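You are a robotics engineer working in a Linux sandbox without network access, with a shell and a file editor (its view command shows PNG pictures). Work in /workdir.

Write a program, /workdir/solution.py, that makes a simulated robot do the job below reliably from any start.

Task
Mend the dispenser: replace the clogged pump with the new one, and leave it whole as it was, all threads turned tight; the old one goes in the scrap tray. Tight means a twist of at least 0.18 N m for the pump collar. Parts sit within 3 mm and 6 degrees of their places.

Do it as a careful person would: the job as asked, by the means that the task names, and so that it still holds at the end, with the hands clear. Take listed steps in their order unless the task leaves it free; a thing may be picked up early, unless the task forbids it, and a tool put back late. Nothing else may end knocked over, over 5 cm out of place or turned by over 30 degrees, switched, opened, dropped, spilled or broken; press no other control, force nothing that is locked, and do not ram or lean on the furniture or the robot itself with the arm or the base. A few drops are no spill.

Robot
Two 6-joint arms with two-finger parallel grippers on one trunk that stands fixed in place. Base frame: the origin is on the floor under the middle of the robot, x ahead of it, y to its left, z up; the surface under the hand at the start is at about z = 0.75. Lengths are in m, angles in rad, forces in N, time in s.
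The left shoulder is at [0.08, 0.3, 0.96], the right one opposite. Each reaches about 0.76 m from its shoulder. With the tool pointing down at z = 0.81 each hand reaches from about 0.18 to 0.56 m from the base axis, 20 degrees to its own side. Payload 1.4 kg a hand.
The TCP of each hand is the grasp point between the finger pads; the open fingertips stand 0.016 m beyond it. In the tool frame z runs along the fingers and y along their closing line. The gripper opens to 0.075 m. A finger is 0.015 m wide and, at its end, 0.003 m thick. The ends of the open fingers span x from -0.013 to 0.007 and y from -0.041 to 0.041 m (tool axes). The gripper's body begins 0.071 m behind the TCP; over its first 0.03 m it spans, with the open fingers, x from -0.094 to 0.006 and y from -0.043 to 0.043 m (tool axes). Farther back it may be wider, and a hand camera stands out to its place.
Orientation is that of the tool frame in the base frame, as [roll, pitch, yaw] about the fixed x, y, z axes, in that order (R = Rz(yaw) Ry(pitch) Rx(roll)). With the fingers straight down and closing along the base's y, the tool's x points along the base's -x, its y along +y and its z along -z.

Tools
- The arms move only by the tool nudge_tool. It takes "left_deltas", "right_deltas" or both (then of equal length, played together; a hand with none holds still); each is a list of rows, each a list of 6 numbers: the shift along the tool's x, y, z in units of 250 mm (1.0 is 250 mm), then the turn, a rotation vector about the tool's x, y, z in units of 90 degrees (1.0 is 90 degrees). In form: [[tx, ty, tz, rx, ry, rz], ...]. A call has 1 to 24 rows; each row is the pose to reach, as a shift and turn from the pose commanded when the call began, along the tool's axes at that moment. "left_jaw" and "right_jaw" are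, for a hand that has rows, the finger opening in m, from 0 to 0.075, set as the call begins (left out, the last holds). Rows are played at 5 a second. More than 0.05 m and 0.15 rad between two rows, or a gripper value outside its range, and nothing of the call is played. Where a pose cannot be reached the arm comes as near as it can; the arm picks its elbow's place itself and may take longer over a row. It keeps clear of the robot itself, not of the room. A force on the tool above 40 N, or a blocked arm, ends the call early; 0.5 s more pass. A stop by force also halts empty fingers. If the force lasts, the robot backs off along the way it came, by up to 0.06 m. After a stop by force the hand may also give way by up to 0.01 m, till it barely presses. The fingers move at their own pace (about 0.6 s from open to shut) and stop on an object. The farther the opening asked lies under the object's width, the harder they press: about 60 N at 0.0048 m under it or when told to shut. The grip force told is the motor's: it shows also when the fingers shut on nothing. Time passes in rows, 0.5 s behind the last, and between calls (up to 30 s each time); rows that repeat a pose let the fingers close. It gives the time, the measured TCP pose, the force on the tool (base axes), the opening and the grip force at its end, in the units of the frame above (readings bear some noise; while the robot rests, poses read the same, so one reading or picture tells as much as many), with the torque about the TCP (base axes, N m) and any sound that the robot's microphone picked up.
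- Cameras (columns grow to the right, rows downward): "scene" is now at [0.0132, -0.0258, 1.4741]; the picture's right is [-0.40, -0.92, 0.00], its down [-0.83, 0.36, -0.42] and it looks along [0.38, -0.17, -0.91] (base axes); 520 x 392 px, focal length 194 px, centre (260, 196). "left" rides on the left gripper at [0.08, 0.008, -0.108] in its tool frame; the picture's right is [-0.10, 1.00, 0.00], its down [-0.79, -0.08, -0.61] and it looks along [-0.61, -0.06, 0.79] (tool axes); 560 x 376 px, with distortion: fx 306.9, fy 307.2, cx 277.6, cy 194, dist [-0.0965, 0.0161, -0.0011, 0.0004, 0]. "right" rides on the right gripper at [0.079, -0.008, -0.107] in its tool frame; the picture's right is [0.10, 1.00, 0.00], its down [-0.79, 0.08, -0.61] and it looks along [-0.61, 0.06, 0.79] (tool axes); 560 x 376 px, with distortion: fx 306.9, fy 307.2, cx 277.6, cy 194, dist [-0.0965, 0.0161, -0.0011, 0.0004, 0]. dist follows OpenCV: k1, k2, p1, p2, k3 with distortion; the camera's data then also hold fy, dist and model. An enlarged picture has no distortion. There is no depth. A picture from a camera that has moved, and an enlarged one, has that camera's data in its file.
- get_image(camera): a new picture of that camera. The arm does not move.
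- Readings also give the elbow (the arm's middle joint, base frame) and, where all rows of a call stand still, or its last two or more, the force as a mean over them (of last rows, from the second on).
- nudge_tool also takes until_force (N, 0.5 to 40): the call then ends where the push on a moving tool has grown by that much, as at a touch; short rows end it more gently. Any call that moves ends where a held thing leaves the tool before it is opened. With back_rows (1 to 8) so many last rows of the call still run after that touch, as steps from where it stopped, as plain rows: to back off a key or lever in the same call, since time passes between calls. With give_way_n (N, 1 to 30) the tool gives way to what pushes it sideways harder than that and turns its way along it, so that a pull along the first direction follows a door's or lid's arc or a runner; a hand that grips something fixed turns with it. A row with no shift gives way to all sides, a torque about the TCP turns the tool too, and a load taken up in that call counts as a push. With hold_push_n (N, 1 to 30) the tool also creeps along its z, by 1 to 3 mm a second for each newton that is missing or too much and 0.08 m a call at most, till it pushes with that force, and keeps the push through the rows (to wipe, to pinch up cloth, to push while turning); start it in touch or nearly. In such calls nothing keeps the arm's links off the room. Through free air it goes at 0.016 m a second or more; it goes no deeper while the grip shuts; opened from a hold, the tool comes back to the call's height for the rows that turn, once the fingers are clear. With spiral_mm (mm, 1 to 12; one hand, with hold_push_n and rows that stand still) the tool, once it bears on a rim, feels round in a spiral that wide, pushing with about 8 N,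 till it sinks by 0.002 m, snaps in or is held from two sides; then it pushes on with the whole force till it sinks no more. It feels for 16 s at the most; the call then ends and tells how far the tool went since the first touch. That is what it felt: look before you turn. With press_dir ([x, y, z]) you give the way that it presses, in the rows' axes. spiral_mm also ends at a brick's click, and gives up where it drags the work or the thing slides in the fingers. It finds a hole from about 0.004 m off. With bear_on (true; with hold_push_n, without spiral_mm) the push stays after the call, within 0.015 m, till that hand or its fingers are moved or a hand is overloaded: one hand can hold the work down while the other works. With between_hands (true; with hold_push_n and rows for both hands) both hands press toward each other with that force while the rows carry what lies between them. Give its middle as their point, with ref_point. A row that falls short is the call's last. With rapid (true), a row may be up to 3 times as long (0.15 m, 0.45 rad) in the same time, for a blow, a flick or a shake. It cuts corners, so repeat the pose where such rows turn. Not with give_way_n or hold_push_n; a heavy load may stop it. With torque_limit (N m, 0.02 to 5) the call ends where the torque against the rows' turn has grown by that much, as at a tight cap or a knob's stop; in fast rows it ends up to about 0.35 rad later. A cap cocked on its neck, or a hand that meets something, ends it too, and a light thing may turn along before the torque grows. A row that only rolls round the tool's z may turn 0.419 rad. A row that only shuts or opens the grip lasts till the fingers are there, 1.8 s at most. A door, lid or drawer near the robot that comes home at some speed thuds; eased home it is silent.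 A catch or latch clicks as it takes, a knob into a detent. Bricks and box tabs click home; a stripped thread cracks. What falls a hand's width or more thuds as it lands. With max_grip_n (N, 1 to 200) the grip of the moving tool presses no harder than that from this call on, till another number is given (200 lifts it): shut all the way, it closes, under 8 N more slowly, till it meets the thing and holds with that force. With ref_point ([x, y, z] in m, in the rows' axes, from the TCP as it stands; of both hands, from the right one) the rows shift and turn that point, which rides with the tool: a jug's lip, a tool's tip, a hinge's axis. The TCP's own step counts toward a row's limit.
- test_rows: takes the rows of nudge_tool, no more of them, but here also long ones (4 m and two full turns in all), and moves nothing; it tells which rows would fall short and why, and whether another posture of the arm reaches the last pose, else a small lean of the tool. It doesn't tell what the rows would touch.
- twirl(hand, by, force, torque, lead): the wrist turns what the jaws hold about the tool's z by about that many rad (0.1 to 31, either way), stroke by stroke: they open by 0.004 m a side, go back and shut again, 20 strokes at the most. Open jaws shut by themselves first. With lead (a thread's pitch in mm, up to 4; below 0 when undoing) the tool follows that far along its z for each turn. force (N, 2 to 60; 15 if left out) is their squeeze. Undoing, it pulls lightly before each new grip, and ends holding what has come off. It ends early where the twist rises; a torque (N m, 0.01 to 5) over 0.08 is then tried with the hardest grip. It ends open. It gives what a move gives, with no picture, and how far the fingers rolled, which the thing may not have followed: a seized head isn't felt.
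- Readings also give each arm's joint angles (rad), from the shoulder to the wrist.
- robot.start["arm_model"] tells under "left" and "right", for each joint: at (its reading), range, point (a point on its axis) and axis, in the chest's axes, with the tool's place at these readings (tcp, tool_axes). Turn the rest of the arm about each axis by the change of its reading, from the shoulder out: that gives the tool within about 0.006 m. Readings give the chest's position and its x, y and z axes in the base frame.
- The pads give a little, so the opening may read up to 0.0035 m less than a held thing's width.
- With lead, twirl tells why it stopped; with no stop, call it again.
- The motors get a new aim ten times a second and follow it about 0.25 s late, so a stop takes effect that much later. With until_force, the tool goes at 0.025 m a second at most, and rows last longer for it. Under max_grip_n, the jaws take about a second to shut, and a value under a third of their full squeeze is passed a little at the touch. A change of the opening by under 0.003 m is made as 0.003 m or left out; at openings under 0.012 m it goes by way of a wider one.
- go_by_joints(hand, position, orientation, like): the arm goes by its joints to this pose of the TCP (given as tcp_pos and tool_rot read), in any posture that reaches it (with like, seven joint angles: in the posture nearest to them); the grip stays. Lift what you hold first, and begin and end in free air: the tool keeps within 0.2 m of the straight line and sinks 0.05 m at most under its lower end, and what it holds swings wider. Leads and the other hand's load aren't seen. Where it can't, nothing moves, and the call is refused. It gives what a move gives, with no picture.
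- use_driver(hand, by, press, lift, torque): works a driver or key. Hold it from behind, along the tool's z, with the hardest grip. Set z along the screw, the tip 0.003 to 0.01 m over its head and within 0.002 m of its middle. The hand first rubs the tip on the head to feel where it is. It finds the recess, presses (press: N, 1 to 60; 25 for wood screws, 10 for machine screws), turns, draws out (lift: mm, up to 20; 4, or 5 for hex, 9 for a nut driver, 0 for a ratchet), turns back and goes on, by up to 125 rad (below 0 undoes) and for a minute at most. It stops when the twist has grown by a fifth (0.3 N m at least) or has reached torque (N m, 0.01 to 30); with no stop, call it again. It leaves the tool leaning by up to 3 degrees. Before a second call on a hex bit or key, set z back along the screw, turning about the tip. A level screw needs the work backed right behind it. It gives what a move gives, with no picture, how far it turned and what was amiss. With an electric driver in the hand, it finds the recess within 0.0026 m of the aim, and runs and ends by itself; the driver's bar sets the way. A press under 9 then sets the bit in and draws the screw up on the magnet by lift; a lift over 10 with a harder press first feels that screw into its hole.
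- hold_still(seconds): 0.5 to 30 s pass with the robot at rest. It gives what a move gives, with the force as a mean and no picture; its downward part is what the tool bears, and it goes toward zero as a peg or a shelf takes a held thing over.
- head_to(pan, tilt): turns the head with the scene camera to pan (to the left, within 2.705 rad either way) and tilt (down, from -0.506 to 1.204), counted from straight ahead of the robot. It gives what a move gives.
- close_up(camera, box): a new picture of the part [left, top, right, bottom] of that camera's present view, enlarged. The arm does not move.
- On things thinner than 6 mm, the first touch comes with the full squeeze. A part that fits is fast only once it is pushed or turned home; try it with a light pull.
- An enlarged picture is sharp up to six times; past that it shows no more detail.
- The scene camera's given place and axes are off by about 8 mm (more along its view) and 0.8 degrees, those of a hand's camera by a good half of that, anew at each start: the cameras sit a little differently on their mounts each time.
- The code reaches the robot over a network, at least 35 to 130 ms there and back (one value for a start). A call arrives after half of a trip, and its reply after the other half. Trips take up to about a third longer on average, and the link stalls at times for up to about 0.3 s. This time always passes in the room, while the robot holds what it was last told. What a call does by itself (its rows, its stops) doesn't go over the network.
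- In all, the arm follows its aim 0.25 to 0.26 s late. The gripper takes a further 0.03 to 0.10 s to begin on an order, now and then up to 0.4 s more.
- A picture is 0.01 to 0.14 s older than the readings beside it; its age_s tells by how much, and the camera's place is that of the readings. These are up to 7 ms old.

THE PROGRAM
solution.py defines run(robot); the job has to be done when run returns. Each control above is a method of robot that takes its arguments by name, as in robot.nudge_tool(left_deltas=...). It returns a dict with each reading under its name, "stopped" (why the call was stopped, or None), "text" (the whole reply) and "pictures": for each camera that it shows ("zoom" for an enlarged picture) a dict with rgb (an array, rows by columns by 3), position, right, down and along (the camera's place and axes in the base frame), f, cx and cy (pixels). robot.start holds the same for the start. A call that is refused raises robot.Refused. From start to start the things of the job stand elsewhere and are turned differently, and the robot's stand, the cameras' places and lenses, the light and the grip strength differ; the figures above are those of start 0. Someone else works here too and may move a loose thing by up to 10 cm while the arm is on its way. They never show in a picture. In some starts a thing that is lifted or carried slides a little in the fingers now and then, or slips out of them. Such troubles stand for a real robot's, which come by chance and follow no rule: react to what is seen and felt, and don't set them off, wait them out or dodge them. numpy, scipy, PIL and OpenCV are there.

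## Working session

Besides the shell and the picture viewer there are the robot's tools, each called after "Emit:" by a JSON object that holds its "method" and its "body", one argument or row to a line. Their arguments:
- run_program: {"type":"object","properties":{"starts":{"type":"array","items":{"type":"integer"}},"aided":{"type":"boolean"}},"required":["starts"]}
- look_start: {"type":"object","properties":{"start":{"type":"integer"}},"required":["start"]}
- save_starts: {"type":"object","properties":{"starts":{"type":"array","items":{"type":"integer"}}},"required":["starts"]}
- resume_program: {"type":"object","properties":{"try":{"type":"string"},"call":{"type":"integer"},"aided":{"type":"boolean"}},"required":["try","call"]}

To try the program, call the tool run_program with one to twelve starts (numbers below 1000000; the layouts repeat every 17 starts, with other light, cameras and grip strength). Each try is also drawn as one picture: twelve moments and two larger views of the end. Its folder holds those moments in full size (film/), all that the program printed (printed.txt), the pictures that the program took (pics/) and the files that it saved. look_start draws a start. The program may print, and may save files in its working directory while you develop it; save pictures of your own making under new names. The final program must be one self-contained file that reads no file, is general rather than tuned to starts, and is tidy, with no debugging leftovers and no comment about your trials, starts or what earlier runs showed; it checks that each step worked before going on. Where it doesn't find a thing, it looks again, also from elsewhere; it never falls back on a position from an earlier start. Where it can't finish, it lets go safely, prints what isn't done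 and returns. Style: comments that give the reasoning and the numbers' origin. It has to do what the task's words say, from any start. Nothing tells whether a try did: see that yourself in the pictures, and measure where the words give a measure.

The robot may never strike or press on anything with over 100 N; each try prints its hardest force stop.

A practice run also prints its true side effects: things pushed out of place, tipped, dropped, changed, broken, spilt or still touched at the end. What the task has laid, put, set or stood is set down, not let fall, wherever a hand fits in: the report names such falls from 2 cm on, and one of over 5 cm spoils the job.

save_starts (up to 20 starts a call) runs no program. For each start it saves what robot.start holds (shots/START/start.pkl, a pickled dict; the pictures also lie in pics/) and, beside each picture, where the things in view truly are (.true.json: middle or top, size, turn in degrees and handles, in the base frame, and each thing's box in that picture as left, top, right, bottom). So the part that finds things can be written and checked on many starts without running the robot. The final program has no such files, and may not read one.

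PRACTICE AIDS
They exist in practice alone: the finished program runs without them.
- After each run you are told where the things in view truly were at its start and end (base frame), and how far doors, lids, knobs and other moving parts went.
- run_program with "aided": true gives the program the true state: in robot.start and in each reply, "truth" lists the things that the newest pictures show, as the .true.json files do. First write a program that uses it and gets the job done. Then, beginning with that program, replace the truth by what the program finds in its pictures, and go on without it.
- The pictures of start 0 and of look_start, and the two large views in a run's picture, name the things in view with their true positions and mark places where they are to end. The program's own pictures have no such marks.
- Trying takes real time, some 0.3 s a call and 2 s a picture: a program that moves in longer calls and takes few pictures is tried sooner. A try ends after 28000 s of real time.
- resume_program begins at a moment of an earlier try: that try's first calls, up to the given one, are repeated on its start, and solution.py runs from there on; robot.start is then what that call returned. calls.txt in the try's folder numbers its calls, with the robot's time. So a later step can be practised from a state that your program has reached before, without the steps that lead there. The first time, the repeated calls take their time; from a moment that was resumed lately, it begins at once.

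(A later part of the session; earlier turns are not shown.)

```bash
cd /workdir && cat src/10_* src/20_* src/50_*
```

```text
from collections import Counter, namedtuple
from contextlib import contextmanager, suppress

import cv2
import numpy as np
from scipy.spatial import ConvexHull
from scipy.spatial.transform import Rotation

MM = 0.001
DEG = np.pi / 180
UP = np.array([0.0, 0.0, 1.0])
TABLE_Z = 0.75
HANDS = ("left", "right")


class Trouble(Exception):
    """A step did not work and could not be made to."""


class NoRoom(Trouble):
    """None of the ways to do a step is free."""


# ---------------------------------------------------------------- geometry

def rotation(vector):
    return cv2.Rodrigues(np.asarray(vector, float))[0]


def rotation_vector(R):
    return Rotation.from_matrix(R).as_rotvec()


def frame(R=np.eye(3), p=(0, 0, 0)):
    T = np.eye(4)
    T[:3, :3], T[:3, 3] = R, p
    return T


def tip(angle):
    return frame(rotation([0, angle, 0]))


def shift(x=0.0, y=0.0, z=0.0):
    return frame(p=(x, y, z))


def spin(angle):
    return frame(rotation(angle * UP))


def twist(x):
    """The frame shifted by x[:3] and turned by the rotation vector x[3:]."""
    return frame(rotation(x[3:6]), x[:3])


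def untwist(T):
    return np.r_[T[:3, 3], rotation_vector(T[:3, :3])]


def inv(T):
    return frame(T[:3, :3].T, -T[:3, :3].T @ T[:3, 3])


def apply(T, points):
    return np.asarray(points) @ T[:3, :3].T + T[:3, 3]


def norm(v):
    return np.linalg.norm(v, axis=-1)


def wrap(angle, period=2 * np.pi):
    return (angle + period / 2) % period - period / 2


def square_up(M):
    """The rotation nearest to axes that were told with few digits."""
    u, _, vt = np.linalg.svd(M)
    return u @ vt


def toward(angle):
    return np.array([np.cos(angle), np.sin(angle), 0.0])


def bearing(v):
    return np.arctan2(v[1], v[0])


def yaw_of(T):
    return bearing(T[:3, 0])


def tilt_of(T):
    return np.arccos(np.clip(T[2, 2], -1, 1))


def standing(xy, yaw=0.0, z=TABLE_Z):
    return frame(rotation(yaw * UP), (xy[0], xy[1], z))


def tool(position, heading, lean=0.0, roll=0.0):
    """Fingers down, their tips then swung by `lean` toward `heading`, and by `roll` sideways.

    They close across the heading, and the camera is behind them."""
    return frame(rotation(heading * UP) @ rotation([roll, 0, 0]) @ rotation([0, np.pi - lean, 0]), position)


def angles_of(T):
    """The heading, lean and roll of a tool frame."""
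    heading, roll, pitch = Rotation.from_matrix(T[:3, :3] * [-1, 1, -1]).as_euler("ZXY")
    return heading, -pitch, roll


def back(T, distance):
    """A tool frame drawn back along its fingers."""
    return T @ shift(z=-distance)


class Chain:
    """One arm's six joints, from the model in robot.start."""

    JOINTS = [0, 1, 3, 4, 5, 6]  # the third of the seven that are told is fixed
    STIFFNESS = np.array([75, 75, 75, 10, 10, 10.0])  # N m / rad: the joints' torque over their lag

    def __init__(self, model, chest):
        pick = lambda key: np.array(model[key], float)[self.JOINTS]
        self.zero, self.limits = pick("at"), pick("range")
        self.points = pick("point") + chest
        self.axes = pick("axis") / norm(pick("axis"))[:, None]
        self.tcp = frame(square_up(np.array(model["tool_axes"]).T), np.array(model["tcp"]) + chest)
        self.base = self.points[0]

    def forward(self, q):
        """Tool frame, joint places and the Jacobian about the TCP."""
        T, points, axes = np.eye(4), [], []
        for point, axis, turn in zip(self.points, self.axes, q - self.zero):
            points.append(apply(T, point))
            axes.append(T[:3, :3] @ axis)
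            R = rotation(axis * turn)
            T = T @ frame(R, point - R @ point)
        T, points, axes = T @ self.tcp, np.array(points), np.array(axes)
        return T, points, np.vstack([np.cross(axes, T[:3, 3] - points).T, axes.T])

    def solve(self, goal, q=None):
        """Joint angles for a tool frame, and by how much (m) they miss it."""
        if q is None:  # begin with the shoulder facing the wrist and the wrist at the goal's lean
            swing = bearing(apply(goal, [-0.05, 0, -0.2]) - self.base)
            heading, lean, _ = angles_of(goal)
            turn = wrap(heading - swing)
            q = self.zero + [-swing, 0, 0, -lean * np.cos(turn), 0, turn * np.cos(lean)]
        lever = np.repeat([1, 0.2], 3)  # turns count at about the hand's length
        for _ in range(40):
            T, _, J = self.forward(q)
            miss = lever * np.r_[goal[:3, 3] - T[:3, 3], rotation_vector(goal[:3, :3] @ T[:3, :3].T)]
            J = lever[:, None] * J
            step = np.linalg.solve(J.T @ J + 1e-4 * np.eye(6), J.T @ miss)
            last, q = q, np.clip(q + step * min(1, 0.4 / (np.abs(step).max() + 1e-9)), *self.limits.T)
            if np.abs(q - last).max() < 5e-4:
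                break
        return q, norm(miss)

    def ease(self, goal):
        """How far (rad) the joints stay from their ends, and the elbow from all but straight."""
        q, miss = self.solve(goal)
        return min((q - self.limits[:, 0]).min(), (self.limits[:, 1] - q).min(), q[2] - 0.55) - 10 * miss

    def softness(self, goal):
        """How far (m) the tool gives way up or down for each newton."""
        levers = self.forward(self.solve(goal)[0])[2][2]
        return levers @ (levers / self.STIFFNESS)

    def ahead(self, position):
        """The heading that points away from the shoulder: there the wrist's roll is at its middle."""
        return bearing(np.asarray(position)[:2] - self.base[:2])

    def line(self, a, b, pace):
        """Tool frames from a to b, at most `pace` metres apart, turning the way the wrist can."""
        ends = np.array([np.r_[T[:3, 3], angles_of(T)] for T in (a, b)])
        ends[:, 3] = [self.ahead(end) + wrap(end[3] - self.ahead(end)) for end in ends]
        way = ends[1] - ends[0]
        n = int(max(norm(way[:3]) / pace, np.abs(way[3:]).sum() / min(0.14, 8 * pace))) + 1  # rows turn 0.15 at most
        return [tool(step[:3], *step[3:]) for step in np.linspace(*ends, n + 1)[1:]]


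# ------------------------------------------------------------------ shapes
# Every thing is a few convex solids. Sizes are in mm, measured in enlarged
# pictures; z runs up from each thing's own foot.

class Solid:
    """The convex hull of some rings of points.

    colour: what its inside looks like (see likeness); creases: rings that show
    as an edge also within the outline; clear: it hides nothing; weight: how
    far its edges are trusted."""

    def __init__(self, rings, colour=None, creases=(), clear=False, weight=1.0):
        self.points = np.concatenate(rings)
        self.colour, self.clear, self.weight = colour, clear, weight
        ends = np.cumsum([0] + [len(r) for r in rings])
        self.loops = [np.arange(ends[k], ends[k + 1]) for k in creases]
        faces = ConvexHull(self.points).equations
        self.faces = faces[np.unique(faces.round(4), axis=0, return_index=True)[1]]
        self.middle = self.points.mean(0)
        self.radius = norm(self.points - self.middle).max()
        # Points on and just under its skin, a centimetre apart, stand for it as an obstacle.
        low, high = self.points.min(0), self.points.max(0)
        grid = lattice(*[np.linspace(a, b, int((b - a) / 0.01) + 2) for a, b in zip(low, high)]).reshape(-1, 3)
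        self.skin = np.vstack([self.points, grid[np.abs(self.outside(grid) + 3 * MM) < 4 * MM]])

    def outside(self, points):
        """About how far points lie outside of it."""
        return (points @ self.faces[:, :3].T + self.faces[:, 3]).max(1)

    def gap(self, T, points):
        """How near the points come to it when it lies at T, up to 5 cm."""
        near = points[norm(points - apply(T, self.middle)) < self.radius + 0.05]
        return self.outside(apply(inv(T), near)).min(initial=0.05)

    def hides(self, eye, points, margin):
        """Which points it hides from the eye, when shrunk by the margin."""
        rays = points - eye
        near = norm(np.cross(rays, self.middle - eye)) < (self.radius + abs(margin)) * norm(rays)
        slope = rays[near] @ self.faces[:, :3].T
        with np.errstate(divide="ignore", invalid="ignore"):
            t = -(self.faces[:, :3] @ eye + self.faces[:, 3] + margin) / slope
        enter = np.where(slope < 0, t, 0).max(1, initial=0)
        near[near] = enter < np.where(slope > 0, t, 1).min(1, initial=1)
        return near


def lattice(*axes):
    return np.stack(np.meshgrid(*axes, indexing="ij"), -1)


def ring(z, half_x, half_y, radius, n=8):
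    """A level rectangle with rounded corners, or a circle."""
    if radius >= half_x:
        angle = (np.arange(4 * n) + 0.5) * np.pi / 2 / n
    else:
        angle = (np.linspace(0, np.pi / 2, n) + np.arange(4)[:, None] * np.pi / 2).ravel()
    x = np.repeat([1, -1, -1, 1], n) * (half_x - radius) + radius * np.cos(angle)
    y = np.repeat([1, 1, -1, -1], n) * (half_y - radius) + radius * np.sin(angle)
    return np.c_[x, y, np.full(4 * n, z)] * MM


def lathe(*profile, x=0, **looks):
    """A round solid from (z, radius) pairs."""
    return Solid([ring(z, r, r, r, 10) + [x * MM, 0, 0] for z, r in profile], **looks)


def slab(*profile, **looks):
    """A solid from (z, half x, half y, corner radius) sections."""
    return Solid([ring(*section) for section in profile], **looks)


def box(xs, ys, zs, **looks):
    corners = [(xs[0], ys[0]), (xs[1], ys[0]), (xs[1], ys[1]), (xs[0], ys[1])]
    return Solid([np.array([(x, y, z) for x, y in corners]) * MM for z in zs], **looks)


def finger(side):
    """A finger as it shows, in the tool frame at zero opening: (z, inner y, outer y, back x)."""
    sections = ((16, 0, 3.05, -4.8), (-9.9, 0.58, 7.6, -27.5), (-48, 1.73, 23.5, -54), (-63, 2, 25, -80))
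    rings = [np.array([(6, y0, z), (6, y1, z), (x, min(y1, y0 + 3), z), (x, y0, z)]) * [MM, side * MM, MM]
             for z, y0, y1, x in sections]
    return [Solid(rings[k:k + 2], "black") for k in range(3)]


def finger_bulk(side):
    """A finger as it bumps into things: its hollow back counts as filled. (z, outer y, back x)."""
    return Solid([np.array([(6, 0, z), (6, y, z), (x, y, z), (x, 0, z)]) * [MM, side * MM, MM]
                  for z, y, x in ((16, 3, -5), (-50, 25, -90), (-63, 25, -90))])


FINGERS = {side: finger(side) for side in (-1, 1)}
FINGER_BULK = {side: finger_bulk(side) for side in (-1, 1)}
# The rack that the fingers ride on, the body with the wrist, and the camera.
PALM = [box((-94, 6), (-43, 43), (-85, -63)), lathe((-85, 30), (-140, 30), x=-44),
        box((67, 93), (-13, 13), (-121, -90))]
# The wrist's two motors, about the axis that the hand rolls on.
WRIST = [box((-82, 30), (-35, 35), (-200, -130)), box((-45, 35), (-60, 60), (-265, -200))]
ROLL_AXIS = shift(x=-0.044)
# Dip tube, body, flange, boss and stem.
PUMP = [lathe((0, 2.4), (62, 2.4)), lathe((62, 3.5), (70, 8.5), (100, 8.5)),
        lathe((100, 13.5), (103.2, 13.5), creases=[1]), lathe((103.2, 7), (113.4, 7), (115, 5.9)),
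        lathe((115, 4.3), (134.4, 4.3), (136, 3.2))]
NOZZLE = Solid([ring(z, 3.6 - bevel, 5.85 - bevel, 1, 3) - [0, 13.85 * MM, 0]
                for z, bevel in ((13.9, 1), (14.9, 0), (19.2, 0), (20.2, 1))], creases=[2])
SHAPES = {
    # Body, the ring that takes the cover, the neck and its mouth.
    "bottle": [slab((0, 27, 27, 8), (2, 29, 29, 10), (92.5, 29, 29, 10), (95, 27.7, 27.7, 13), colour="teal"),
               lathe((95, 23.8), (101.6, 23.8), (102.5, 22.8), weight=0.5),
               lathe((102, 14), (121, 14), weight=0.5), lathe((120.9, 10), (121.1, 10), weight=0.5)],
    "cover": [lathe((0, 27), (78, 27), clear=True, creases=[1], weight=0.6)],
    "head": [lathe((-0.4, 11.1), (20.4, 11.1), (22, 9.7), creases=[2]), NOZZLE],
    "collar": [lathe((0, 19), (19.5, 19), (21, 18.2), creases=[2], weight=0.6),
               lathe((20.9, 8), (21.1, 8), weight=0.6, clear=True)],
    "old pump": PUMP,
    "new pump": PUMP,
    "spares": [slab((0, 51.4, 51.4, 8), (16, 55, 55, 9), colour="green"),
               box((-21.8, 21.8), (-21.8, 21.8), (3, 86), creases=[1], weight=0.4)],  # the block with the new pump
    "scrap": [slab((0, 91.7, 56.7, 8), (17, 95, 60, 10), (18, 94.5, 59.5, 10), colour="red", creases=[1])],
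}
# Height (m) of each part's foot over the bottle's foot in the whole dispenser, and of the spare over its tray's.
SEAT = {"old pump": 0.021, "new pump": 0.021, "collar": 0.107, "head": 0.143, "cover": 0.095}
SPARE_SEAT = 0.008
SCRAP_FLOOR = 0.004
PUMP_LYING = 83.6 * DEG  # from upright, when it lies on its flange and the end of its tube


def hand_bulk(T, opening):
    """(solid, frame) pairs of a hand."""
    return [(FINGER_BULK[side], T @ shift(y=side * opening / 2)) for side in (-1, 1)] + [(s, T) for s in PALM]


def skin(bulk):
    return np.vstack([np.zeros((0, 3))] + [apply(T, solid.skin) for solid, T in bulk])


def resting(name, T):
    """The frame T raised or lowered so that the thing touches the table."""
    return shift(z=TABLE_Z - min(apply(T, solid.points)[:, 2].min() for solid in SHAPES[name])) @ T


def lying_in_scrap(x, y, turn):
    """The frame, in the tray's, of a pump that lies with its middle over (x, y); that is 9 mm off the floor."""
    return shift(x, y, SCRAP_FLOOR + 0.009) @ spin(turn) @ tip(PUMP_LYING) @ shift(z=-0.068)


def attitudes(name):
    """The ways in which a loose part can come to rest, each as a turned frame."""
    headings = np.arange(0, 360, 30) * DEG
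    if "pump" in name:
        return [spin(heading + more) @ tip(PUMP_LYING) for heading in headings for more in (0, 15 * DEG)]
    rolls = (23 * DEG, 157 * DEG) if name == "head" else (0,)  # the head rolls till its nozzle touches
    return [tip(0), tip(np.pi)] + [spin(heading) @ tip(np.pi / 2) @ spin(roll) for heading in headings for roll in rolls]




# ------------------------------------------------------------------- space

ROOMY = 0.025  # m: more room than this round a hand is no better


def best(options, room, least=-np.inf, complaint=None):
    """Of (cost, option) pairs, the option whose room less its cost is greatest, if it has the least room needed."""
    top, choice = -np.inf, None
    for cost, option in sorted(options, key=lambda pair: pair[0]):
        if ROOMY - cost <= top:
            break
        has = room(option)
        if has >= least and has - cost > top:
            top, choice = has - cost, option
    if choice is None:
        raise NoRoom(complaint)
    return choice


class Space:
    """Where a hand can go: its reach, the table, and what stands on it."""

    CELL = 0.005
    CELLS = lattice(np.arange(0, 0.85, CELL), np.arange(-0.7, 0.7, CELL), [TABLE_Z])[:, :, 0]
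    SPECK = np.ones((4, 4), np.uint8)  # knots and stains are under 2 cm across
    CLUTTER_TOP = TABLE_Z + 0.28  # things that are not known count as tall as the leaflet
    # The plate that carries the arms and the arms' feet, as far out as the robot refuses rows there, and 1 cm
    # more for what the hand is off its readings.
    ROBOT = [(box((-200, 175), (-410, 410), (600, 855)), np.eye(4))] + [
        (lathe((855, 90), (1000, 90), x=60), shift(y=y)) for y in (-0.3, 0.3)]

    def __init__(self, world):
        self.world = world
        self.to_edge = self.to_clutter = np.ones(self.CELLS.shape[:2])
        self.bumps = []  # places where a thing would not go down to the table

    def hidden(self, camera, bulk, margin=0.0):
        """The cells of the table that lie behind these solids for a camera."""
        eye, cells = self.world.camera(camera)[:3, 3], self.CELLS.reshape(-1, 3)
        masks = [solid.hides(apply(inv(T), eye), apply(inv(T), cells), -margin) for solid, T in bulk]
        return np.any(masks, 0).reshape(self.CELLS.shape[:2])

    def glance(self, camera, view):
        """Cell by cell: the colour in a picture, whether that is on the table, and whether a known thing hides it."""
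        world = self.world
        pixels = view.pixels(apply(inv(world.camera(camera)), self.CELLS))
        rgb = view.colours(pixels)
        wood = np.uint8(view.holds(pixels) & (likeness("wood", rgb) > 0.5))
        _, labels, stats, _ = cv2.connectedComponentsWithStats(cv2.morphologyEx(wood, cv2.MORPH_OPEN, self.SPECK))
        if len(stats) < 2:
            raise Trouble("the table is not in sight")
        top = np.uint8(labels == 1 + stats[1:, cv2.CC_STAT_AREA].argmax())
        table = cv2.fillConvexPoly(np.zeros_like(top), cv2.convexHull(cv2.findNonZero(top)), 1)
        # Of its own hand a camera sees only the fingers and their rack.
        bulk = [pair for name in [*world.things, *HANDS] for pair in world.bulk(name)[:3 if name == camera else None]]
        return rgb, table, self.hidden(camera, bulk, 0.01)

    def chart(self, view):
        """Maps the table from the scene camera: what is neither wood nor a known thing is clutter."""
        rgb, table, known = self.glance("scene", view)
        clutter = cv2.morphologyEx(table * (likeness("wood", rgb) < 0.5) * ~known, cv2.MORPH_OPEN, self.SPECK)
        # Where it is on both sides of a known thing, it goes on behind that.
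        clutter |= known * cv2.morphologyEx(clutter, cv2.MORPH_CLOSE, np.ones((1, 31), np.uint8))
        distance = lambda mask: self.CELL * cv2.distanceTransform(mask, cv2.DIST_L2, 5)
        self.to_edge, self.to_clutter = distance(table), distance(1 - clutter) - distance(clutter)

    def patches(self, camera, view, name):
        """Where a lost part may be: for each new patch on the table, the frames in which it would look like that."""
        rgb, table, known = self.glance(camera, view)
        free = (table > 0) & ~known & (self.to_edge > 0) & (self.to_clutter > 0.015)
        yellow = np.log((rgb[..., 1] + 4) / (rgb[..., 2] + 4))
        odd = free & (yellow < 0.75 * np.median(yellow[table > 0]))  # even the clear cover is a third less yellow than wood
        count, labels = cv2.connectedComponents(cv2.morphologyEx(np.uint8(odd), cv2.MORPH_OPEN, self.SPECK[:2, :2]))
        eye, thickest = self.world.camera(camera)[:3, 3], SHAPES[name][1 if "pump" in name else 0].middle
        last, found = self.world.pose(name), []
        for patch in (labels == k for k in range(1, count) if (labels == k).sum() > 6):
            centre, tries = self.CELLS[patch].mean(0), []
            for T in attitudes(name):
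                T = resting(name, spin(yaw_of(last)) @ T)
                middle = apply(T, thickest)
                T = shift(*centre + (eye - centre) * (middle - centre)[2] / (eye - centre)[2] - middle) @ T
                outline = free & self.hidden(camera, [(solid, T) for solid in SHAPES[name]])
                tries.append(((outline & patch).sum() / (outline | patch).sum(), T))
            top = max(overlap for overlap, _ in tries)
            near = 1 / (1 + (norm((centre - last[:3, 3])[:2]) / 0.3) ** 2)  # it is moved 0.1 m, or rolls a little farther
            found.append((top * near, [T for overlap, T in tries if overlap > 0.6 * top]))
        found.sort(key=lambda entry: -entry[0])
        return [frames for top, frames in found[:3] if top > max(0.2, 0.6 * found[0][0])]

    def read_map(self, chart, points):
        index = np.round((np.asarray(points)[..., :2] - self.CELLS[0, 0, :2]) / self.CELL).astype(int)
        return chart[tuple(np.moveaxis(np.clip(index, 0, np.array(chart.shape) - 1), -1, 0))]

    def gap(self, points, obstacles):
        clutter = self.read_map(self.to_clutter, points[points[:, 2] < self.CLUTTER_TOP])
        return min([clutter.min(initial=0.05)] + [solid.gap(T, points) for solid, T in obstacles])

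    def obstacles(self, skip):
        names = [name for name in [*self.world.things, *HANDS] if name not in skip]
        return self.ROBOT + [pair for name in names for pair in self.world.bulk(name)]

    def footing(self, name, T, obstacles):
        """The room round a thing that is to be set down at T, less 15 mm for what its neighbours may be off."""
        points = apply(T, SHAPES[name][0].skin)
        return min(self.gap(points, obstacles) - 0.015, self.read_map(self.to_edge, points).min() - 0.01,
                   *(norm((T[:3, 3] - bump)[:2]) - 0.03 for bump in self.bumps))

    def rooms(self, hand, frames, opening, skip=()):
        """The room (m) that a hand has in each frame, with what it holds; less near the end of its reach.

        skip: names that don't count as obstacles."""
        world = self.world
        load = world.family(hand)
        obstacles = self.obstacles([*load, *skip])
        own = skin(hand_bulk(np.eye(4), opening))
        points = np.vstack([own, apply(inv(world.pose(hand)), world.skin(*load[1:]))])
        for T in frames:
            reach = 0.12 * (world.chains[hand].ease(T) - 0.08)  # the true joints are up to 0.08 rad from the read ones
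            placed = apply(T, points)
            yield reach if reach < -0.03 else min(reach, self.gap(placed, obstacles),
                                                  10 * (placed[:len(own), 2].min() - TABLE_Z))

    def room(self, hand, frames, opening, skip=()):
        """The least of those, as far as it matters."""
        least = ROOMY
        for room in self.rooms(hand, frames, opening, skip):
            least = min(least, room)
            if least < -0.01:
                break
        return least

    def sight(self, hand, T, skip):
        """The room round the line from a hand's camera to its fingers, as far as things block the view."""
        line = apply(T, np.linspace(0.2, 1, 9)[:, None] * self.world.mounts[hand][:3, 3])
        # It can see through the cover, but poorly.
        return min(max(solid.gap(F, line), 0 if solid.clear else -1) for solid, F in self.obstacles([*skip, *HANDS]))

    def route(self, hand, goal, opening, skip=()):
        """Frames to pass through to the goal: straight if that is free, else higher or nearer the shoulder."""
        start, chain = self.world.pose(hand), self.world.chains[hand]
        ends = np.array(list(self.rooms(hand, [start, goal], opening, skip)))
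        raised = lambda T, z: shift(z=z - T[2, 3]) @ T

        def drawn_in(T, z):
            heading, lean, _ = angles_of(T)
            ahead = chain.ahead(T[:3, 3])
            position = chain.base * [1, 1, 0] + (0.33 + 0.15 * max(np.sin(lean), 0)) * toward(ahead) + z * UP
            return tool(position, ahead + wrap(heading - ahead) / 2, np.clip(lean, 20 * DEG, 70 * DEG))

        top = max(start[2, 3], goal[2, 3])
        routes = [(0, [goal])]
        for k, z in enumerate((top, top + 0.04, top + 0.09, top + 0.16)):
            cost = (k + 1) * 0.002
            routes += [(cost, [raised(start, z), raised(goal, z), goal]), (cost, [raised(start, z), goal]),
                       (cost, [raised(goal, z), goal])]
            if self.world.held(hand) != "bottle":
                routes += [(cost + 0.003, [drawn_in(start, z), goal]), (cost + 0.003, [drawn_in(goal, z), goal]),
                           (cost + 0.005, [drawn_in(start, z), drawn_in(goal, z), goal])]

        def worth(stops):
            frames = [T for a, b in zip([start] + stops, stops) for T in chain.line(a, b, 0.025)]
            least = ROOMY
            for T, room in zip(frames, self.rooms(hand, frames, opening, skip)):
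                if room < min(*ends, 0.004) - 0.004:
                    return -np.inf
                # Near a tight end no way is roomy, so there it is judged against that end.
                hoped = min(ROOMY, *(ends + 0.25 * norm((np.array([start, goal]) - T)[:, :3, 3])))
                least = min(least, ROOMY + room - hoped)
            return least

        return best(routes, worth, complaint=f"the {hand} hand has no free way")
```

```bash
cd /workdir && cat src/60_* src/70_* src/80_*
```

```text
# --------------------------------------------------------------------- rig

FREE = np.zeros(3)  # no force on the tool


class Rig:
    """The robot, moved in true coordinates."""

    WIND_UP = 0.055  # m that the command may lead the tool; from 0.06 m the robot takes the arm for blocked
    ROW_UNITS = np.repeat([0.25, np.pi / 2], 3)

    def __init__(self, robot):
        self.robot, self.world = robot, World(robot.start)
        self.space = Space(self.world)
        self.aim = dict(self.world.read)  # the commanded poses, from which rows count
        self.heard = ""

    def call(self, name, **arguments):
        try:
            reply = getattr(self.robot, name)(**arguments)
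        except self.robot.Refused as refusal:
            raise Trouble(f"the robot refused {name}: {refusal}")
        self.world.note(reply)
        self.heard += str(reply.get("heard", ""))
        return reply

    def force(self, hand):
        return np.array(self.world.readings[hand + "_contact_force"])

    def rows(self, hand, aims):
        return {hand + "_deltas": [list(untwist(inv(self.aim[hand]) @ T) / self.ROW_UNITS) for T in aims]}

    def play(self, hand, aims, jaw=None, **options):
        """Commands one pose after the other."""
        if jaw is not None:
            options[hand + "_jaw"] = float(jaw)
        for first in range(0, len(aims), 24):
            part = aims[first:first + 24]
            reply = self.call("nudge_tool", **self.rows(hand, part), **options)
            self.aim[hand] = part[-1]
            if reply["stopped"] or "out of reach" in reply["text"]:
                # A stop leaves both hands commanded to where they are.
                self.aim.update({h: self.world.read[h] for h in (HANDS if reply["stopped"] else [hand])})
                raise Trouble(f"the {hand} hand was stopped: {reply['stopped'] or 'out of reach'}")

    def aim_for(self, hand, goal, load):
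        """The command that brings a hand to a true frame.

        load: the force on the tool there, which the soft joints must be wound
        up against. With None they stay wound up as they are."""
        read, now, aim = self.world.as_read(hand, goal), self.world.read[hand], self.aim[hand]
        if load is None:
            return frame(read[:3, :3] @ now[:3, :3].T @ aim[:3, :3], aim[:3, 3] + read[:3, 3] - now[:3, 3])
        chain = self.world.chains[hand]
        q, _ = chain.solve(read, self.world.q[hand])
        T, _, J = chain.forward(q)
        return read @ inv(T) @ chain.forward(q - J[:3].T @ load / chain.STIFFNESS)[0]

    def move(self, hand, *goals, load=None, pace=0.03, **options):
        """In straight lines through true frames, `pace` metres a row."""
        aims = [self.aim[hand]]
        for goal in goals:
            aims += self.world.chains[hand].line(aims[-1], self.aim_for(hand, goal, load), pace)
        self.play(hand, aims[1:] + aims[-1:] * (2 if len(aims) > 4 else 0), **options)  # a long move rings out

    def edge_to(self, hand, goal, skip=()):
        """A short move. At the end of its reach the hand leans and shifts, but only in the plane between its fingers."""
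        heading, lean, roll = angles_of(goal)
        changes = sorted(lattice([0, 0.02, -0.02], np.array([0, 12, -12, 24, -24]) * DEG).reshape(-1, 2),
                         key=lambda change: np.abs(change) @ [1, 0.08])
        for k, (ahead, more) in enumerate(changes):
            T = tool(goal[:3, 3] + ahead * toward(heading), heading, lean + more, roll)
            if k == 0 or self.space.room(hand, [T], self.world.width(hand), skip) > -3 * MM:
                aims = self.world.chains[hand].line(self.aim[hand], self.aim_for(hand, T, FREE), 0.02)
                if "short" not in self.call("test_rows", **self.rows(hand, aims))["text"]:
                    return self.move(hand, T, load=FREE, pace=0.01)
        raise Trouble(f"the {hand} arm is at the end of its reach")

    def bear(self, hand, load):
        """Stays where it is, under this force on the tool."""
        self.move(hand, self.world.pose(hand), load=load, pace=0.008)

    def settle(self, hand, goal, within=MM):
        """The soft joints stop short, so the rest of the way is asked for again."""
        for _ in range(4):
            now = self.world.pose(hand)
            miss = (goal - now)[:3, 3] * [1, 1, 0.4]  # friction holds the height more loosely
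            if norm(miss) < within and norm(untwist(inv(now) @ goal)[3:]) < 15 * within:
                return
            if norm(self.force(hand)) > 14:  # friction and the bottle give up to 10 N
                self.bear(hand, FREE)
                raise Trouble(f"something is in the {hand} hand's way")
            self.move(hand, goal)

    def travel(self, hand, goal, jaw=None, load=FREE, skip=(), pace=0.03):
        """To a true frame by a free way."""
        opening = max(self.world.width(hand), jaw or 0)
        self.move(hand, *self.space.route(hand, goal, opening, skip), load=load, jaw=jaw, pace=pace)
        if norm(self.world.place(hand) - goal[:3, 3]) > 0.02:
            raise Trouble(f"something holds the {hand} hand back")

    def jaws(self, hand, opening, force=None):
        options = {} if force is None else {"max_grip_n": force}
        self.play(hand, [self.aim[hand]], opening, **options)
        return self.world.width(hand)

    def lower(self, hand, goal, depth=0.012):
        """Down the vertical through a true frame till the hand is held up, `depth` past it at most.

        Returns how far above the frame it stopped. Friction both stalls the joints for a
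        while and reads as up to 3 N, so it takes a stall and a push together."""
        above = lambda: self.world.place(hand)[2] - goal[2, 3]
        still, step = 0, 0.004
        while above() > -depth and still < (2 if self.force(hand)[2] > 3 else 12):
            before = above()
            self.move(hand, shift(z=before - step) @ goal, pace=0.004)
            still = still + 1 if before - above() < 0.35 * step else 0
        return above()


# ------------------------------------------------------------------- scout

def novelty(heading, tried):
    """A cost for looking in much the same direction as before."""
    return sum(0.01 * (1 + np.cos(heading - old)) ** 2 for old in tried)


class Scout(Rig):
    """The robot's eyes."""

    SEEN = 0.42  # share of an outline that lies on edges; where the thing isn't, chance gives up to 0.3
    SURE = 0.62  # below this, a wider search may well find a better place
    FAR = 0.5 * MM, 4 * MM, 15 * MM  # how far a thing is taken to have moved unseen, at each wider search

    def __init__(self, robot):
        super().__init__(robot)
        self.astray = {"scrap", "spares", "bottle"}  # things that have to be looked for
        self.lenses = {camera: View(picture) for camera, picture in robot.start["pictures"].items()}

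    def whole_picture(self, camera):
        return self.world.note_view(camera, View(self.call("get_image", camera=camera)["pictures"][camera]))

    def picture(self, camera, points, margin):
        """A picture, enlarged to some points of the room and `margin` metres round them."""
        lens, points = self.lenses[camera], apply(inv(self.world.camera(camera)), points)
        pixels, pad = lens.pixels(points), lens.f * margin / max(points[:, 2].min(), 0.05)
        low, high = np.clip([pixels.min(0) - pad, pixels.max(0) + pad], 0, lens.size)
        size = lens.size * np.clip(((high - low) / lens.size).max(), 1 / 6 if camera == "scene" else 1 / 3, 1)
        if size[0] > 0.85 * lens.size[0]:
            return self.whole_picture(camera)
        corner = np.clip((low + high - size) / 2, 0, lens.size - size)
        box = [int(v) for v in np.r_[corner, corner + size]]
        return self.world.note_view(camera, View(self.call("close_up", camera=camera, box=box)["pictures"]["zoom"]))

    def see(self, camera, *names, around=None, margin=0.012):
        """Looks at things and all that is on them. Returns the fit if they are there, give or take a little.

        around: points to enlarge the picture to, if not to all of these things."""
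        world = self.world
        roots = list(dict.fromkeys(map(world.root, names)))
        names = [name for root in roots for name in world.family(root)]
        view = self.picture(camera, world.skin(*names) if around is None else around, margin)
        tries, known, doubted = [], world.P, Counter()
        for far in self.FAR:
            world.P = known.copy()
            if camera in HANDS:  # the gears' play, and the picture's age
                world.loosen(camera + " rest", min(far, 3 * MM) * np.repeat([1, 4], 3))
            for root in roots:
                world.shake(root, self.FAR[doubted[root]])
            fit, basis = world.match(camera, view, names)
            if len(tries) < 2 or fit.found > self.SURE:  # so wide a search always finds something
                tries.append((fit.score - 3 * sum(doubted.values()), world.P, fit, basis))
            poor = [root for root in roots if fit.share[root] < self.SURE]
            if not poor:
                break
            doubted.update(poor)
        _, world.P, fit, basis = max(tries, key=lambda entry: entry[0])
        if fit.found < self.SEEN or fit.score < 6:
            world.P = known
            return None
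        world.accept(fit, basis)
        return fit

    def must_see(self, camera, name, *more, **options):
        """As see; the second picture, if one is needed, is a wider one."""
        fit = self.see(camera, name, *more, **options) or self.see(camera, name, *more, margin=0.04)
        if not fit:
            if self.world.parent(self.world.root(name)) is None:
                self.astray.add(self.world.root(name))
            raise Trouble(f"the {name} is not where it was")
        return fit

    def choose(self, camera, name, suspects, least=SEEN):
        """Tries a thing in several places. Keeps the best and returns its frame, if one is good.

        suspects: (picture, parent, frame, doubt) of each."""
        world, tries = self.world, []
        with world.supposing():
            for view, *place in suspects:
                world.put(name, *place)
                fit, basis = world.match(camera, view, world.family(world.root(name)))
                if min(fit.found, fit.share[name]) > least and fit.gain[name] > 6:
                    tries.append((fit.gain[name] - 0.5 * fit.z @ fit.z, place, fit, basis))
        if not tries:
            return None
        _, place, fit, basis = max(tries, key=lambda entry: entry[0])
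        world.put(name, *place)
        world.accept(fit, basis)
        self.astray.discard(name)
        return place[1]

    def table_picture(self):
        """The part of the table that the hands reach, and a little more."""
        self.call("head_to", pan=0, tilt=1.1)
        self.whole_picture("scene")  # for where the camera is now
        return self.picture("scene", lattice([0.17, 0.7], [-0.62, 0.56], [TABLE_Z]).reshape(-1, 3), 0)

    def on_table(self, camera, overview, name):
        """Suspects for a lost thing, picked by colour, each place in a picture that is enlarged to it."""
        world, places = self.world, []
        if SHAPES[name][0].colour:
            for T in likely_places(overview, world.camera(camera), name):
                if name == "bottle":  # of a square's four like turns, the last known one is kept
                    off = yaw_of(world.pose(name)) - yaw_of(T)
                    T = T @ spin(off - wrap(off, np.pi / 2))
                places.append([T @ spin(turn * DEG) for turn in range(-45, 45, 15)])  # a fit mends 8 degrees
        else:
            places = self.space.patches(camera, overview, name)
        for frames in places:
            view = self.picture(camera, skin([(solid, T) for T in frames for solid in SHAPES[name]]), 0.04)
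            # The height is left loose at first: an outline that is 1 % too large would put it 7 mm too near.
            yield from ((view, None, T, doubt(10, 5, 0.5, 8)) for T in frames)

    def fallen_back(self, camera, name):
        """Suspects for a part that may have dropped onto the bottle or into the block that it was over."""
        world, last = self.world, self.world.pose(name)
        for parent, z in (("bottle", SEAT.get(name)), ("spares", SPARE_SEAT if name == "new pump" else None)):
            if z and norm((last - world.pose(parent))[:2, 3]) < 0.04:
                view = self.picture(camera, world.skin(*world.family(parent)), 0.03)
                turn = spin(yaw_of(last) - yaw_of(world.pose(parent)))
                yield from ((view, parent, shift(z=z + more) @ turn, doubt(1, 3, 3, 5)) for more in (0, 0.01))

    def in_scrap(self, camera):
        """Suspects for the old pump in the scrap tray."""
        view = self.picture(camera, self.world.skin("scrap"), 0.01)
        sigma = np.array([2 * MM, 0.01, 0.012, 8 * DEG, DEG, DEG])  # it lies with its x down
        return [(view, "scrap", lying_in_scrap(0, y, turn * DEG), sigma) for turn in range(0, 360, 15)
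                for y in ((-0.025, 0, 0.025) if abs(wrap(turn, 180)) <= 15 else (0,))]

    def locate(self, camera, overview, name):
        """Looks for a lost thing wherever it may be. Tells whether it was found."""
        suspects = [*self.on_table(camera, overview, name), *self.fallen_back(camera, name)]
        T = self.choose(camera, name, suspects + (self.in_scrap(camera) if name == "old pump" else []))
        if T is not None and self.world.parent(name) is None:
            self.world.loosen(name, doubt(3, 3, 0, 2))
            self.world.rests(name, T)
        return T is not None

    def lookouts(self, place):
        """Takes a hand, high over all things, to one side of a place after the other. Yields the hand."""
        tried = [bearing(place)]  # the head's camera has looked that way
        for _ in range(3):
            options = [(novelty(heading, tried), (hand, tool([*(place - distance * toward(heading))[:2], 1.05], heading, lean)))
                       for hand in HANDS if not self.world.held(hand) for heading in np.arange(0, 360, 15) * DEG
                       for distance, lean in ((0.11, 0), (0.2, 15 * DEG), (0.3, 25 * DEG))]
            hand, goal = best(options, lambda option: self.space.room(option[0], option[1:], 0.075), 0,
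                              "there is no other side to look from")
            tried.append(angles_of(goal)[0])
            self.travel(hand, goal, jaw=0.075)
            yield hand



# ----------------------------------------------------------------- handler

# The jaws' opening on the way in and out, what they read on the thing (m), and their squeeze (N).
Grip = namedtuple("Grip", "opening width force")
GRIPS = {"bottle": Grip(0.075, 0.0575, 40), "cover": Grip(0.066, 0.052, 30), "head": Grip(0.04, 0.021, 25),
         "collar": Grip(0.048, 0.037, 45), "old pump": Grip(0.024, 0.007, 15), "new pump": Grip(0.024, 0.007, 15)}
BOTTLE_WEIGHT = 4.5  # N; the parts weigh next to nothing


def grip_frame(name, T, heading, lean):
    """The tool frame for taking a thing that stands at T. The fingertips reach 16 mm past the TCP."""
    if name == "bottle":  # high enough for the camera to clear the table, short enough to clear the cover
        up, short = 76, 12 + 0.6 * (78 - lean / DEG)
    elif "pump" in name:  # by the stem, with the fingers' lowest corner 3 mm over the boss
        up, short = 118 + 16 * np.cos(lean) + 6 * np.sin(lean), 6.4 * np.sin(lean)
    else:  # the small parts as low as leaves 4 mm under the fingertips
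        up, short = 72 if name == "cover" else 20, 0.25 * max(lean / DEG - 22, 0)
    return tool(apply(T, up * MM * UP) - short * MM * toward(heading), heading, lean)


def ways_to_take(name, T, anyhow):
    """(cost, heading, lean) of the grips on a thing that stands at T.

    anyhow: also those that serve only to get a part out of a tight place."""
    round_about = [(0, heading * DEG) for heading in range(0, 360, 15)]
    if name == "bottle":  # by its flat sides
        headings, leans = [(0, yaw_of(T) + k * np.pi / 2) for k in range(4)], (78, 68, 58)
    elif name == "head":  # with the nozzle between the fingers
        # Toward the camera it stands clear of them; the other way it has room only within 15 degrees.
        headings = [(abs(off) * 0.15 * MM, yaw_of(T) + (end + off) * DEG)
                    for end, offs in ((90, range(-36, 37, 12)), (-90, (-12, 0, 12))) for off in offs]
        leans = 12, 22, 0
    else:
        # At 12 degrees an upright push runs through the wrist, so the soft joints don't tilt the hand.
        # The collar is taken square for the wrist to roll it, the old pump from the side to be laid down.
        headings = round_about
        leans = {"cover": (12, 22), "collar": (0, 8), "old pump": (70, 62), "new pump": (20, 30, 40, 50)}[name]
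    if anyhow:
        leans = 12, 24, 0, 36, -12, 46, -24
    return [(cost + k * 3 * MM, heading, lean * DEG) for cost, heading in headings for k, lean in enumerate(leans)]


class Handler(Scout):
    """Takes things, carries them and sets them down."""

    def __init__(self, robot):
        super().__init__(robot)
        self.fingers_at = dict.fromkeys(HANDS)  # the thing that is between a hand's fingers, gripped or not

    def rest(self, hand):
        """To the side and up, where the hand hides nothing of the table from the scene camera."""
        side = 1 if hand == "left" else -1
        if self.fingers_at[hand] and self.world.held(hand) in (None, "bottle"):
            raise Trouble(f"the {hand} hand is not clear of the {self.fingers_at[hand]}")
        # With a part in it, the hand stays over the table.
        options = [(0.1 * (x + y), tool([0.26 + x, (0.42 - y) * side, 1.0], 30 * DEG * side, 25 * DEG))
                   for x in (0, 0.04, 0.08) for y in (0, 0.04, 0.08)]
        inland = lambda T: min(self.space.read_map(self.space.to_edge, T[:3, 3]) - 0.03, ROOMY)
        self.travel(hand, best(options, inland) if self.world.held(hand) else options[0][1])
        self.feel(hand)

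    def awkward(self, hand, T):
        """A small cost for headings that take the wrist from its middle."""
        return 2 * MM * abs(wrap(angles_of(T)[0] - self.world.chains[hand].ahead(T[:3, 3])))

    def grip_room(self, hand, name, goal, lift=0.02):
        """The room for going in to a grip, for lifting from there, and for the camera to see it."""
        frames, skip = [goal, back(goal, 0.035), shift(z=lift) @ goal], self.world.family(self.world.root(name))
        room = self.space.sight(hand, goal, skip) + 5 * MM
        if name == "bottle":  # far out, the arm can't be wound up enough to lift it
            room = min(room, self.WIND_UP - BOTTLE_WEIGHT * self.world.chains[hand].softness(frames[2]))
        return room if room < 0 else min(room, self.space.room(hand, frames, GRIPS[name].opening, skip))

    def choose_grip(self, hands, name, ends=(), anyhow=False):
        """The roomiest (hand, tool frame, end) for a thing.

        ends: (cost, frame) pairs; the grip must also serve with the thing at one of these."""
        T, lift, options = self.world.pose(name), self.way_up(name), []
        for hand in (hand for hand in hands if not self.world.held(hand)):
            for cost, heading, lean in ways_to_take(name, T, anyhow):
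                goal = grip_frame(name, T, heading, lean)
                options += [(cost + more + self.awkward(hand, goal) + self.awkward(hand, end @ inv(T) @ goal),
                             (hand, goal, end)) for more, end in ends or [(0, T)]]

        def worth(option):
            hand, goal, end = option
            room = self.grip_room(hand, name, goal, lift)
            return min(room, self.grip_room(hand, name, end @ inv(T) @ goal)) if ends and room > 0 else room

        return best(options, worth, 0, f"there is no room to take the {name}")

    def stance(self, hand, goal, opening, distance):
        """A frame about so far before a grip, from which the camera sees the thing."""
        heading, lean, _ = angles_of(goal)
        options = [(abs(more) * 0.15 * MM + 0.02 * abs(1 - part),
                    back(tool(goal[:3, 3], heading, lean + more * DEG), part * distance))
                   for more in (0, -12, 12, -24, 24, -36) for part in (1, 0.75, 2)]
        return best(options, lambda T: self.space.room(hand, [T], opening), -3 * MM, f"the {hand} hand has no way in")

    def approach(self, hand, name, goal):
        self.travel(hand, self.stance(hand, goal, GRIPS[name].opening, 0.1), jaw=GRIPS[name].opening)
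        self.must_see(hand, name, margin=0.035)

    def take(self, hand, name, goal):
        """Shuts the jaws on a thing, going in by stages and looking at each."""
        world, grip = self.world, GRIPS[name]
        on_it = inv(world.pose(name)) @ goal
        goal = lambda: world.pose(name) @ on_it
        family = world.family(world.root(name))
        if norm(world.place(hand) - goal()[:3, 3]) > 0.075:
            self.approach(hand, name, goal())
        self.travel(hand, self.stance(hand, goal(), grip.opening, 0.045), jaw=grip.opening, pace=0.015)
        self.must_see(hand, name)
        self.move(hand, back(goal(), 0.03), pace=0.01)
        self.see(hand, name, around=world.skin(name))
        self.settle(hand, back(goal(), 0.028), 1.5 * MM)
        if self.space.room(hand, [goal()], grip.opening, family) < -3 * MM:
            raise Trouble(f"there is no room at the {name}")
        self.fingers_at[hand] = name
        for way in (0.02, 0.01, 0):  # in one go, friction would lead it up to 5 mm aside
            self.move(hand, back(goal(), way), pace=0.005)
        self.see(hand, name, around=world.skin(name))
        self.settle(hand, goal())
        self.shut(hand, name)

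    def shut(self, hand, name, force=None):
        grip = GRIPS[name]
        if abs(self.jaws(hand, 0, force or grip.force) - grip.width) > 2.5 * MM:
            raise Trouble(f"the jaws read {self.world.width(hand) / MM:.0f} mm on the {name}")

    def weight(self, hand):
        return -BOTTLE_WEIGHT * UP * (self.world.held(hand) == "bottle")

    def feel(self, hand):
        """Checks by the opening that the hand still has what it took."""
        name = self.world.held(hand)
        if name and self.world.width(hand) < GRIPS[name].width - 3.5 * MM:
            self.world.rehang(name, None)
            self.astray.add(name)
            raise Trouble(f"the {name} slipped out of the {hand} hand")

    def inspect(self, hand):
        """Checks that the hand still has what it took, and sees how that lies in the fingers."""
        self.feel(hand)
        world, name = self.world, self.world.held(hand)
        fit = self.see(hand, name)
        if not fit or fit.found < self.SURE:  # it may have swung between the pads
            view, T = self.picture(hand, world.skin(name), 0.04), world.between(hand, name)
            swung = [(view, hand, tip(angle * DEG) @ T, doubt(3, 3, 6, 2)) for angle in range(-90, 91, 15) if angle]
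            if self.choose(hand, name, swung, self.SURE) is None and not fit:
                self.must_see(hand, name)

    def holding(self, hand, T):
        """The tool frame that brings what the hand holds to T."""
        return T @ inv(self.world.between(hand, self.world.held(hand)))

    def facing(self, hand, T, heading):
        """T turned about the upright so that, with the held thing there, the hand has this heading."""
        turn = heading - angles_of(self.holding(hand, T))[0]
        return frame(rotation(turn * UP) @ T[:3, :3], T[:3, 3])

    def way_up(self, name):
        """How far a thing has to rise to be clear of what it sits in or on."""
        world = self.world
        own, others = world.skin(name), world.skin(*set(world.things) - set(world.family(name)))
        foot = own[own[:, 2].argmin()]
        near = norm(others[:, :2] - world.place(name)[:2]) < norm(own[:, :2] - world.place(name)[:2]).max() + 5 * MM
        return max(others[near, 2].max(initial=0) + 0.012 - foot[2], 0.02)

    def lift(self, hand, start=None):
        """Lifts the held thing clear, up the vertical through the tool frame `start`."""
        now = self.world.pose(hand)
        start = now if start is None else shift(z=now[2, 3] - start[2, 3]) @ start
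        self.move(hand, start, shift(z=self.way_up(self.world.held(hand))) @ start, load=self.weight(hand), pace=0.01)
        self.inspect(hand)

    def bring(self, hand, T, pace=0.03):
        """Carries the held thing to T."""
        self.travel(hand, self.holding(hand, T), load=self.weight(hand), pace=pace)
        self.inspect(hand)
        self.settle(hand, self.holding(hand, T), 2 * MM)

    def open(self, hand, onto=None, load=FREE):
        """Unwinds the soft joints first, or the hand would spring as it lets go. onto: what gets the held thing."""
        with suppress(Trouble):
            self.bear(hand, load)
        if self.world.held(hand):
            self.world.rehang(self.world.held(hand), onto)
        self.jaws(hand, GRIPS[self.fingers_at[hand]].opening)
        self.world.loosen(hand + " rest", doubt(1, 1, 0.4, 0.4))

    def back_off(self, hand):
        self.edge_to(hand, back(self.world.pose(hand), 0.04), self.world.family(self.world.root(self.fingers_at[hand])))
        self.fingers_at[hand] = None

    def set_down(self, hand, T):
        """Sets the held thing on the table at T."""
        name = self.world.held(hand)
        self.bring(hand, shift(z=0.015) @ T, pace=0.015 if name == "bottle" else 0.03)
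        if abs(self.lower(hand, self.holding(hand, T))) > 0.008:
            self.space.bumps.append(T[:3, 3])
            raise Trouble(f"the {name} does not rest on the table")
        self.feel(hand)
        self.open(hand)
        self.world.rests(name, resting(name, T))
        self.see(hand, name)
        self.back_off(hand)
        self.must_see(hand, name)
```

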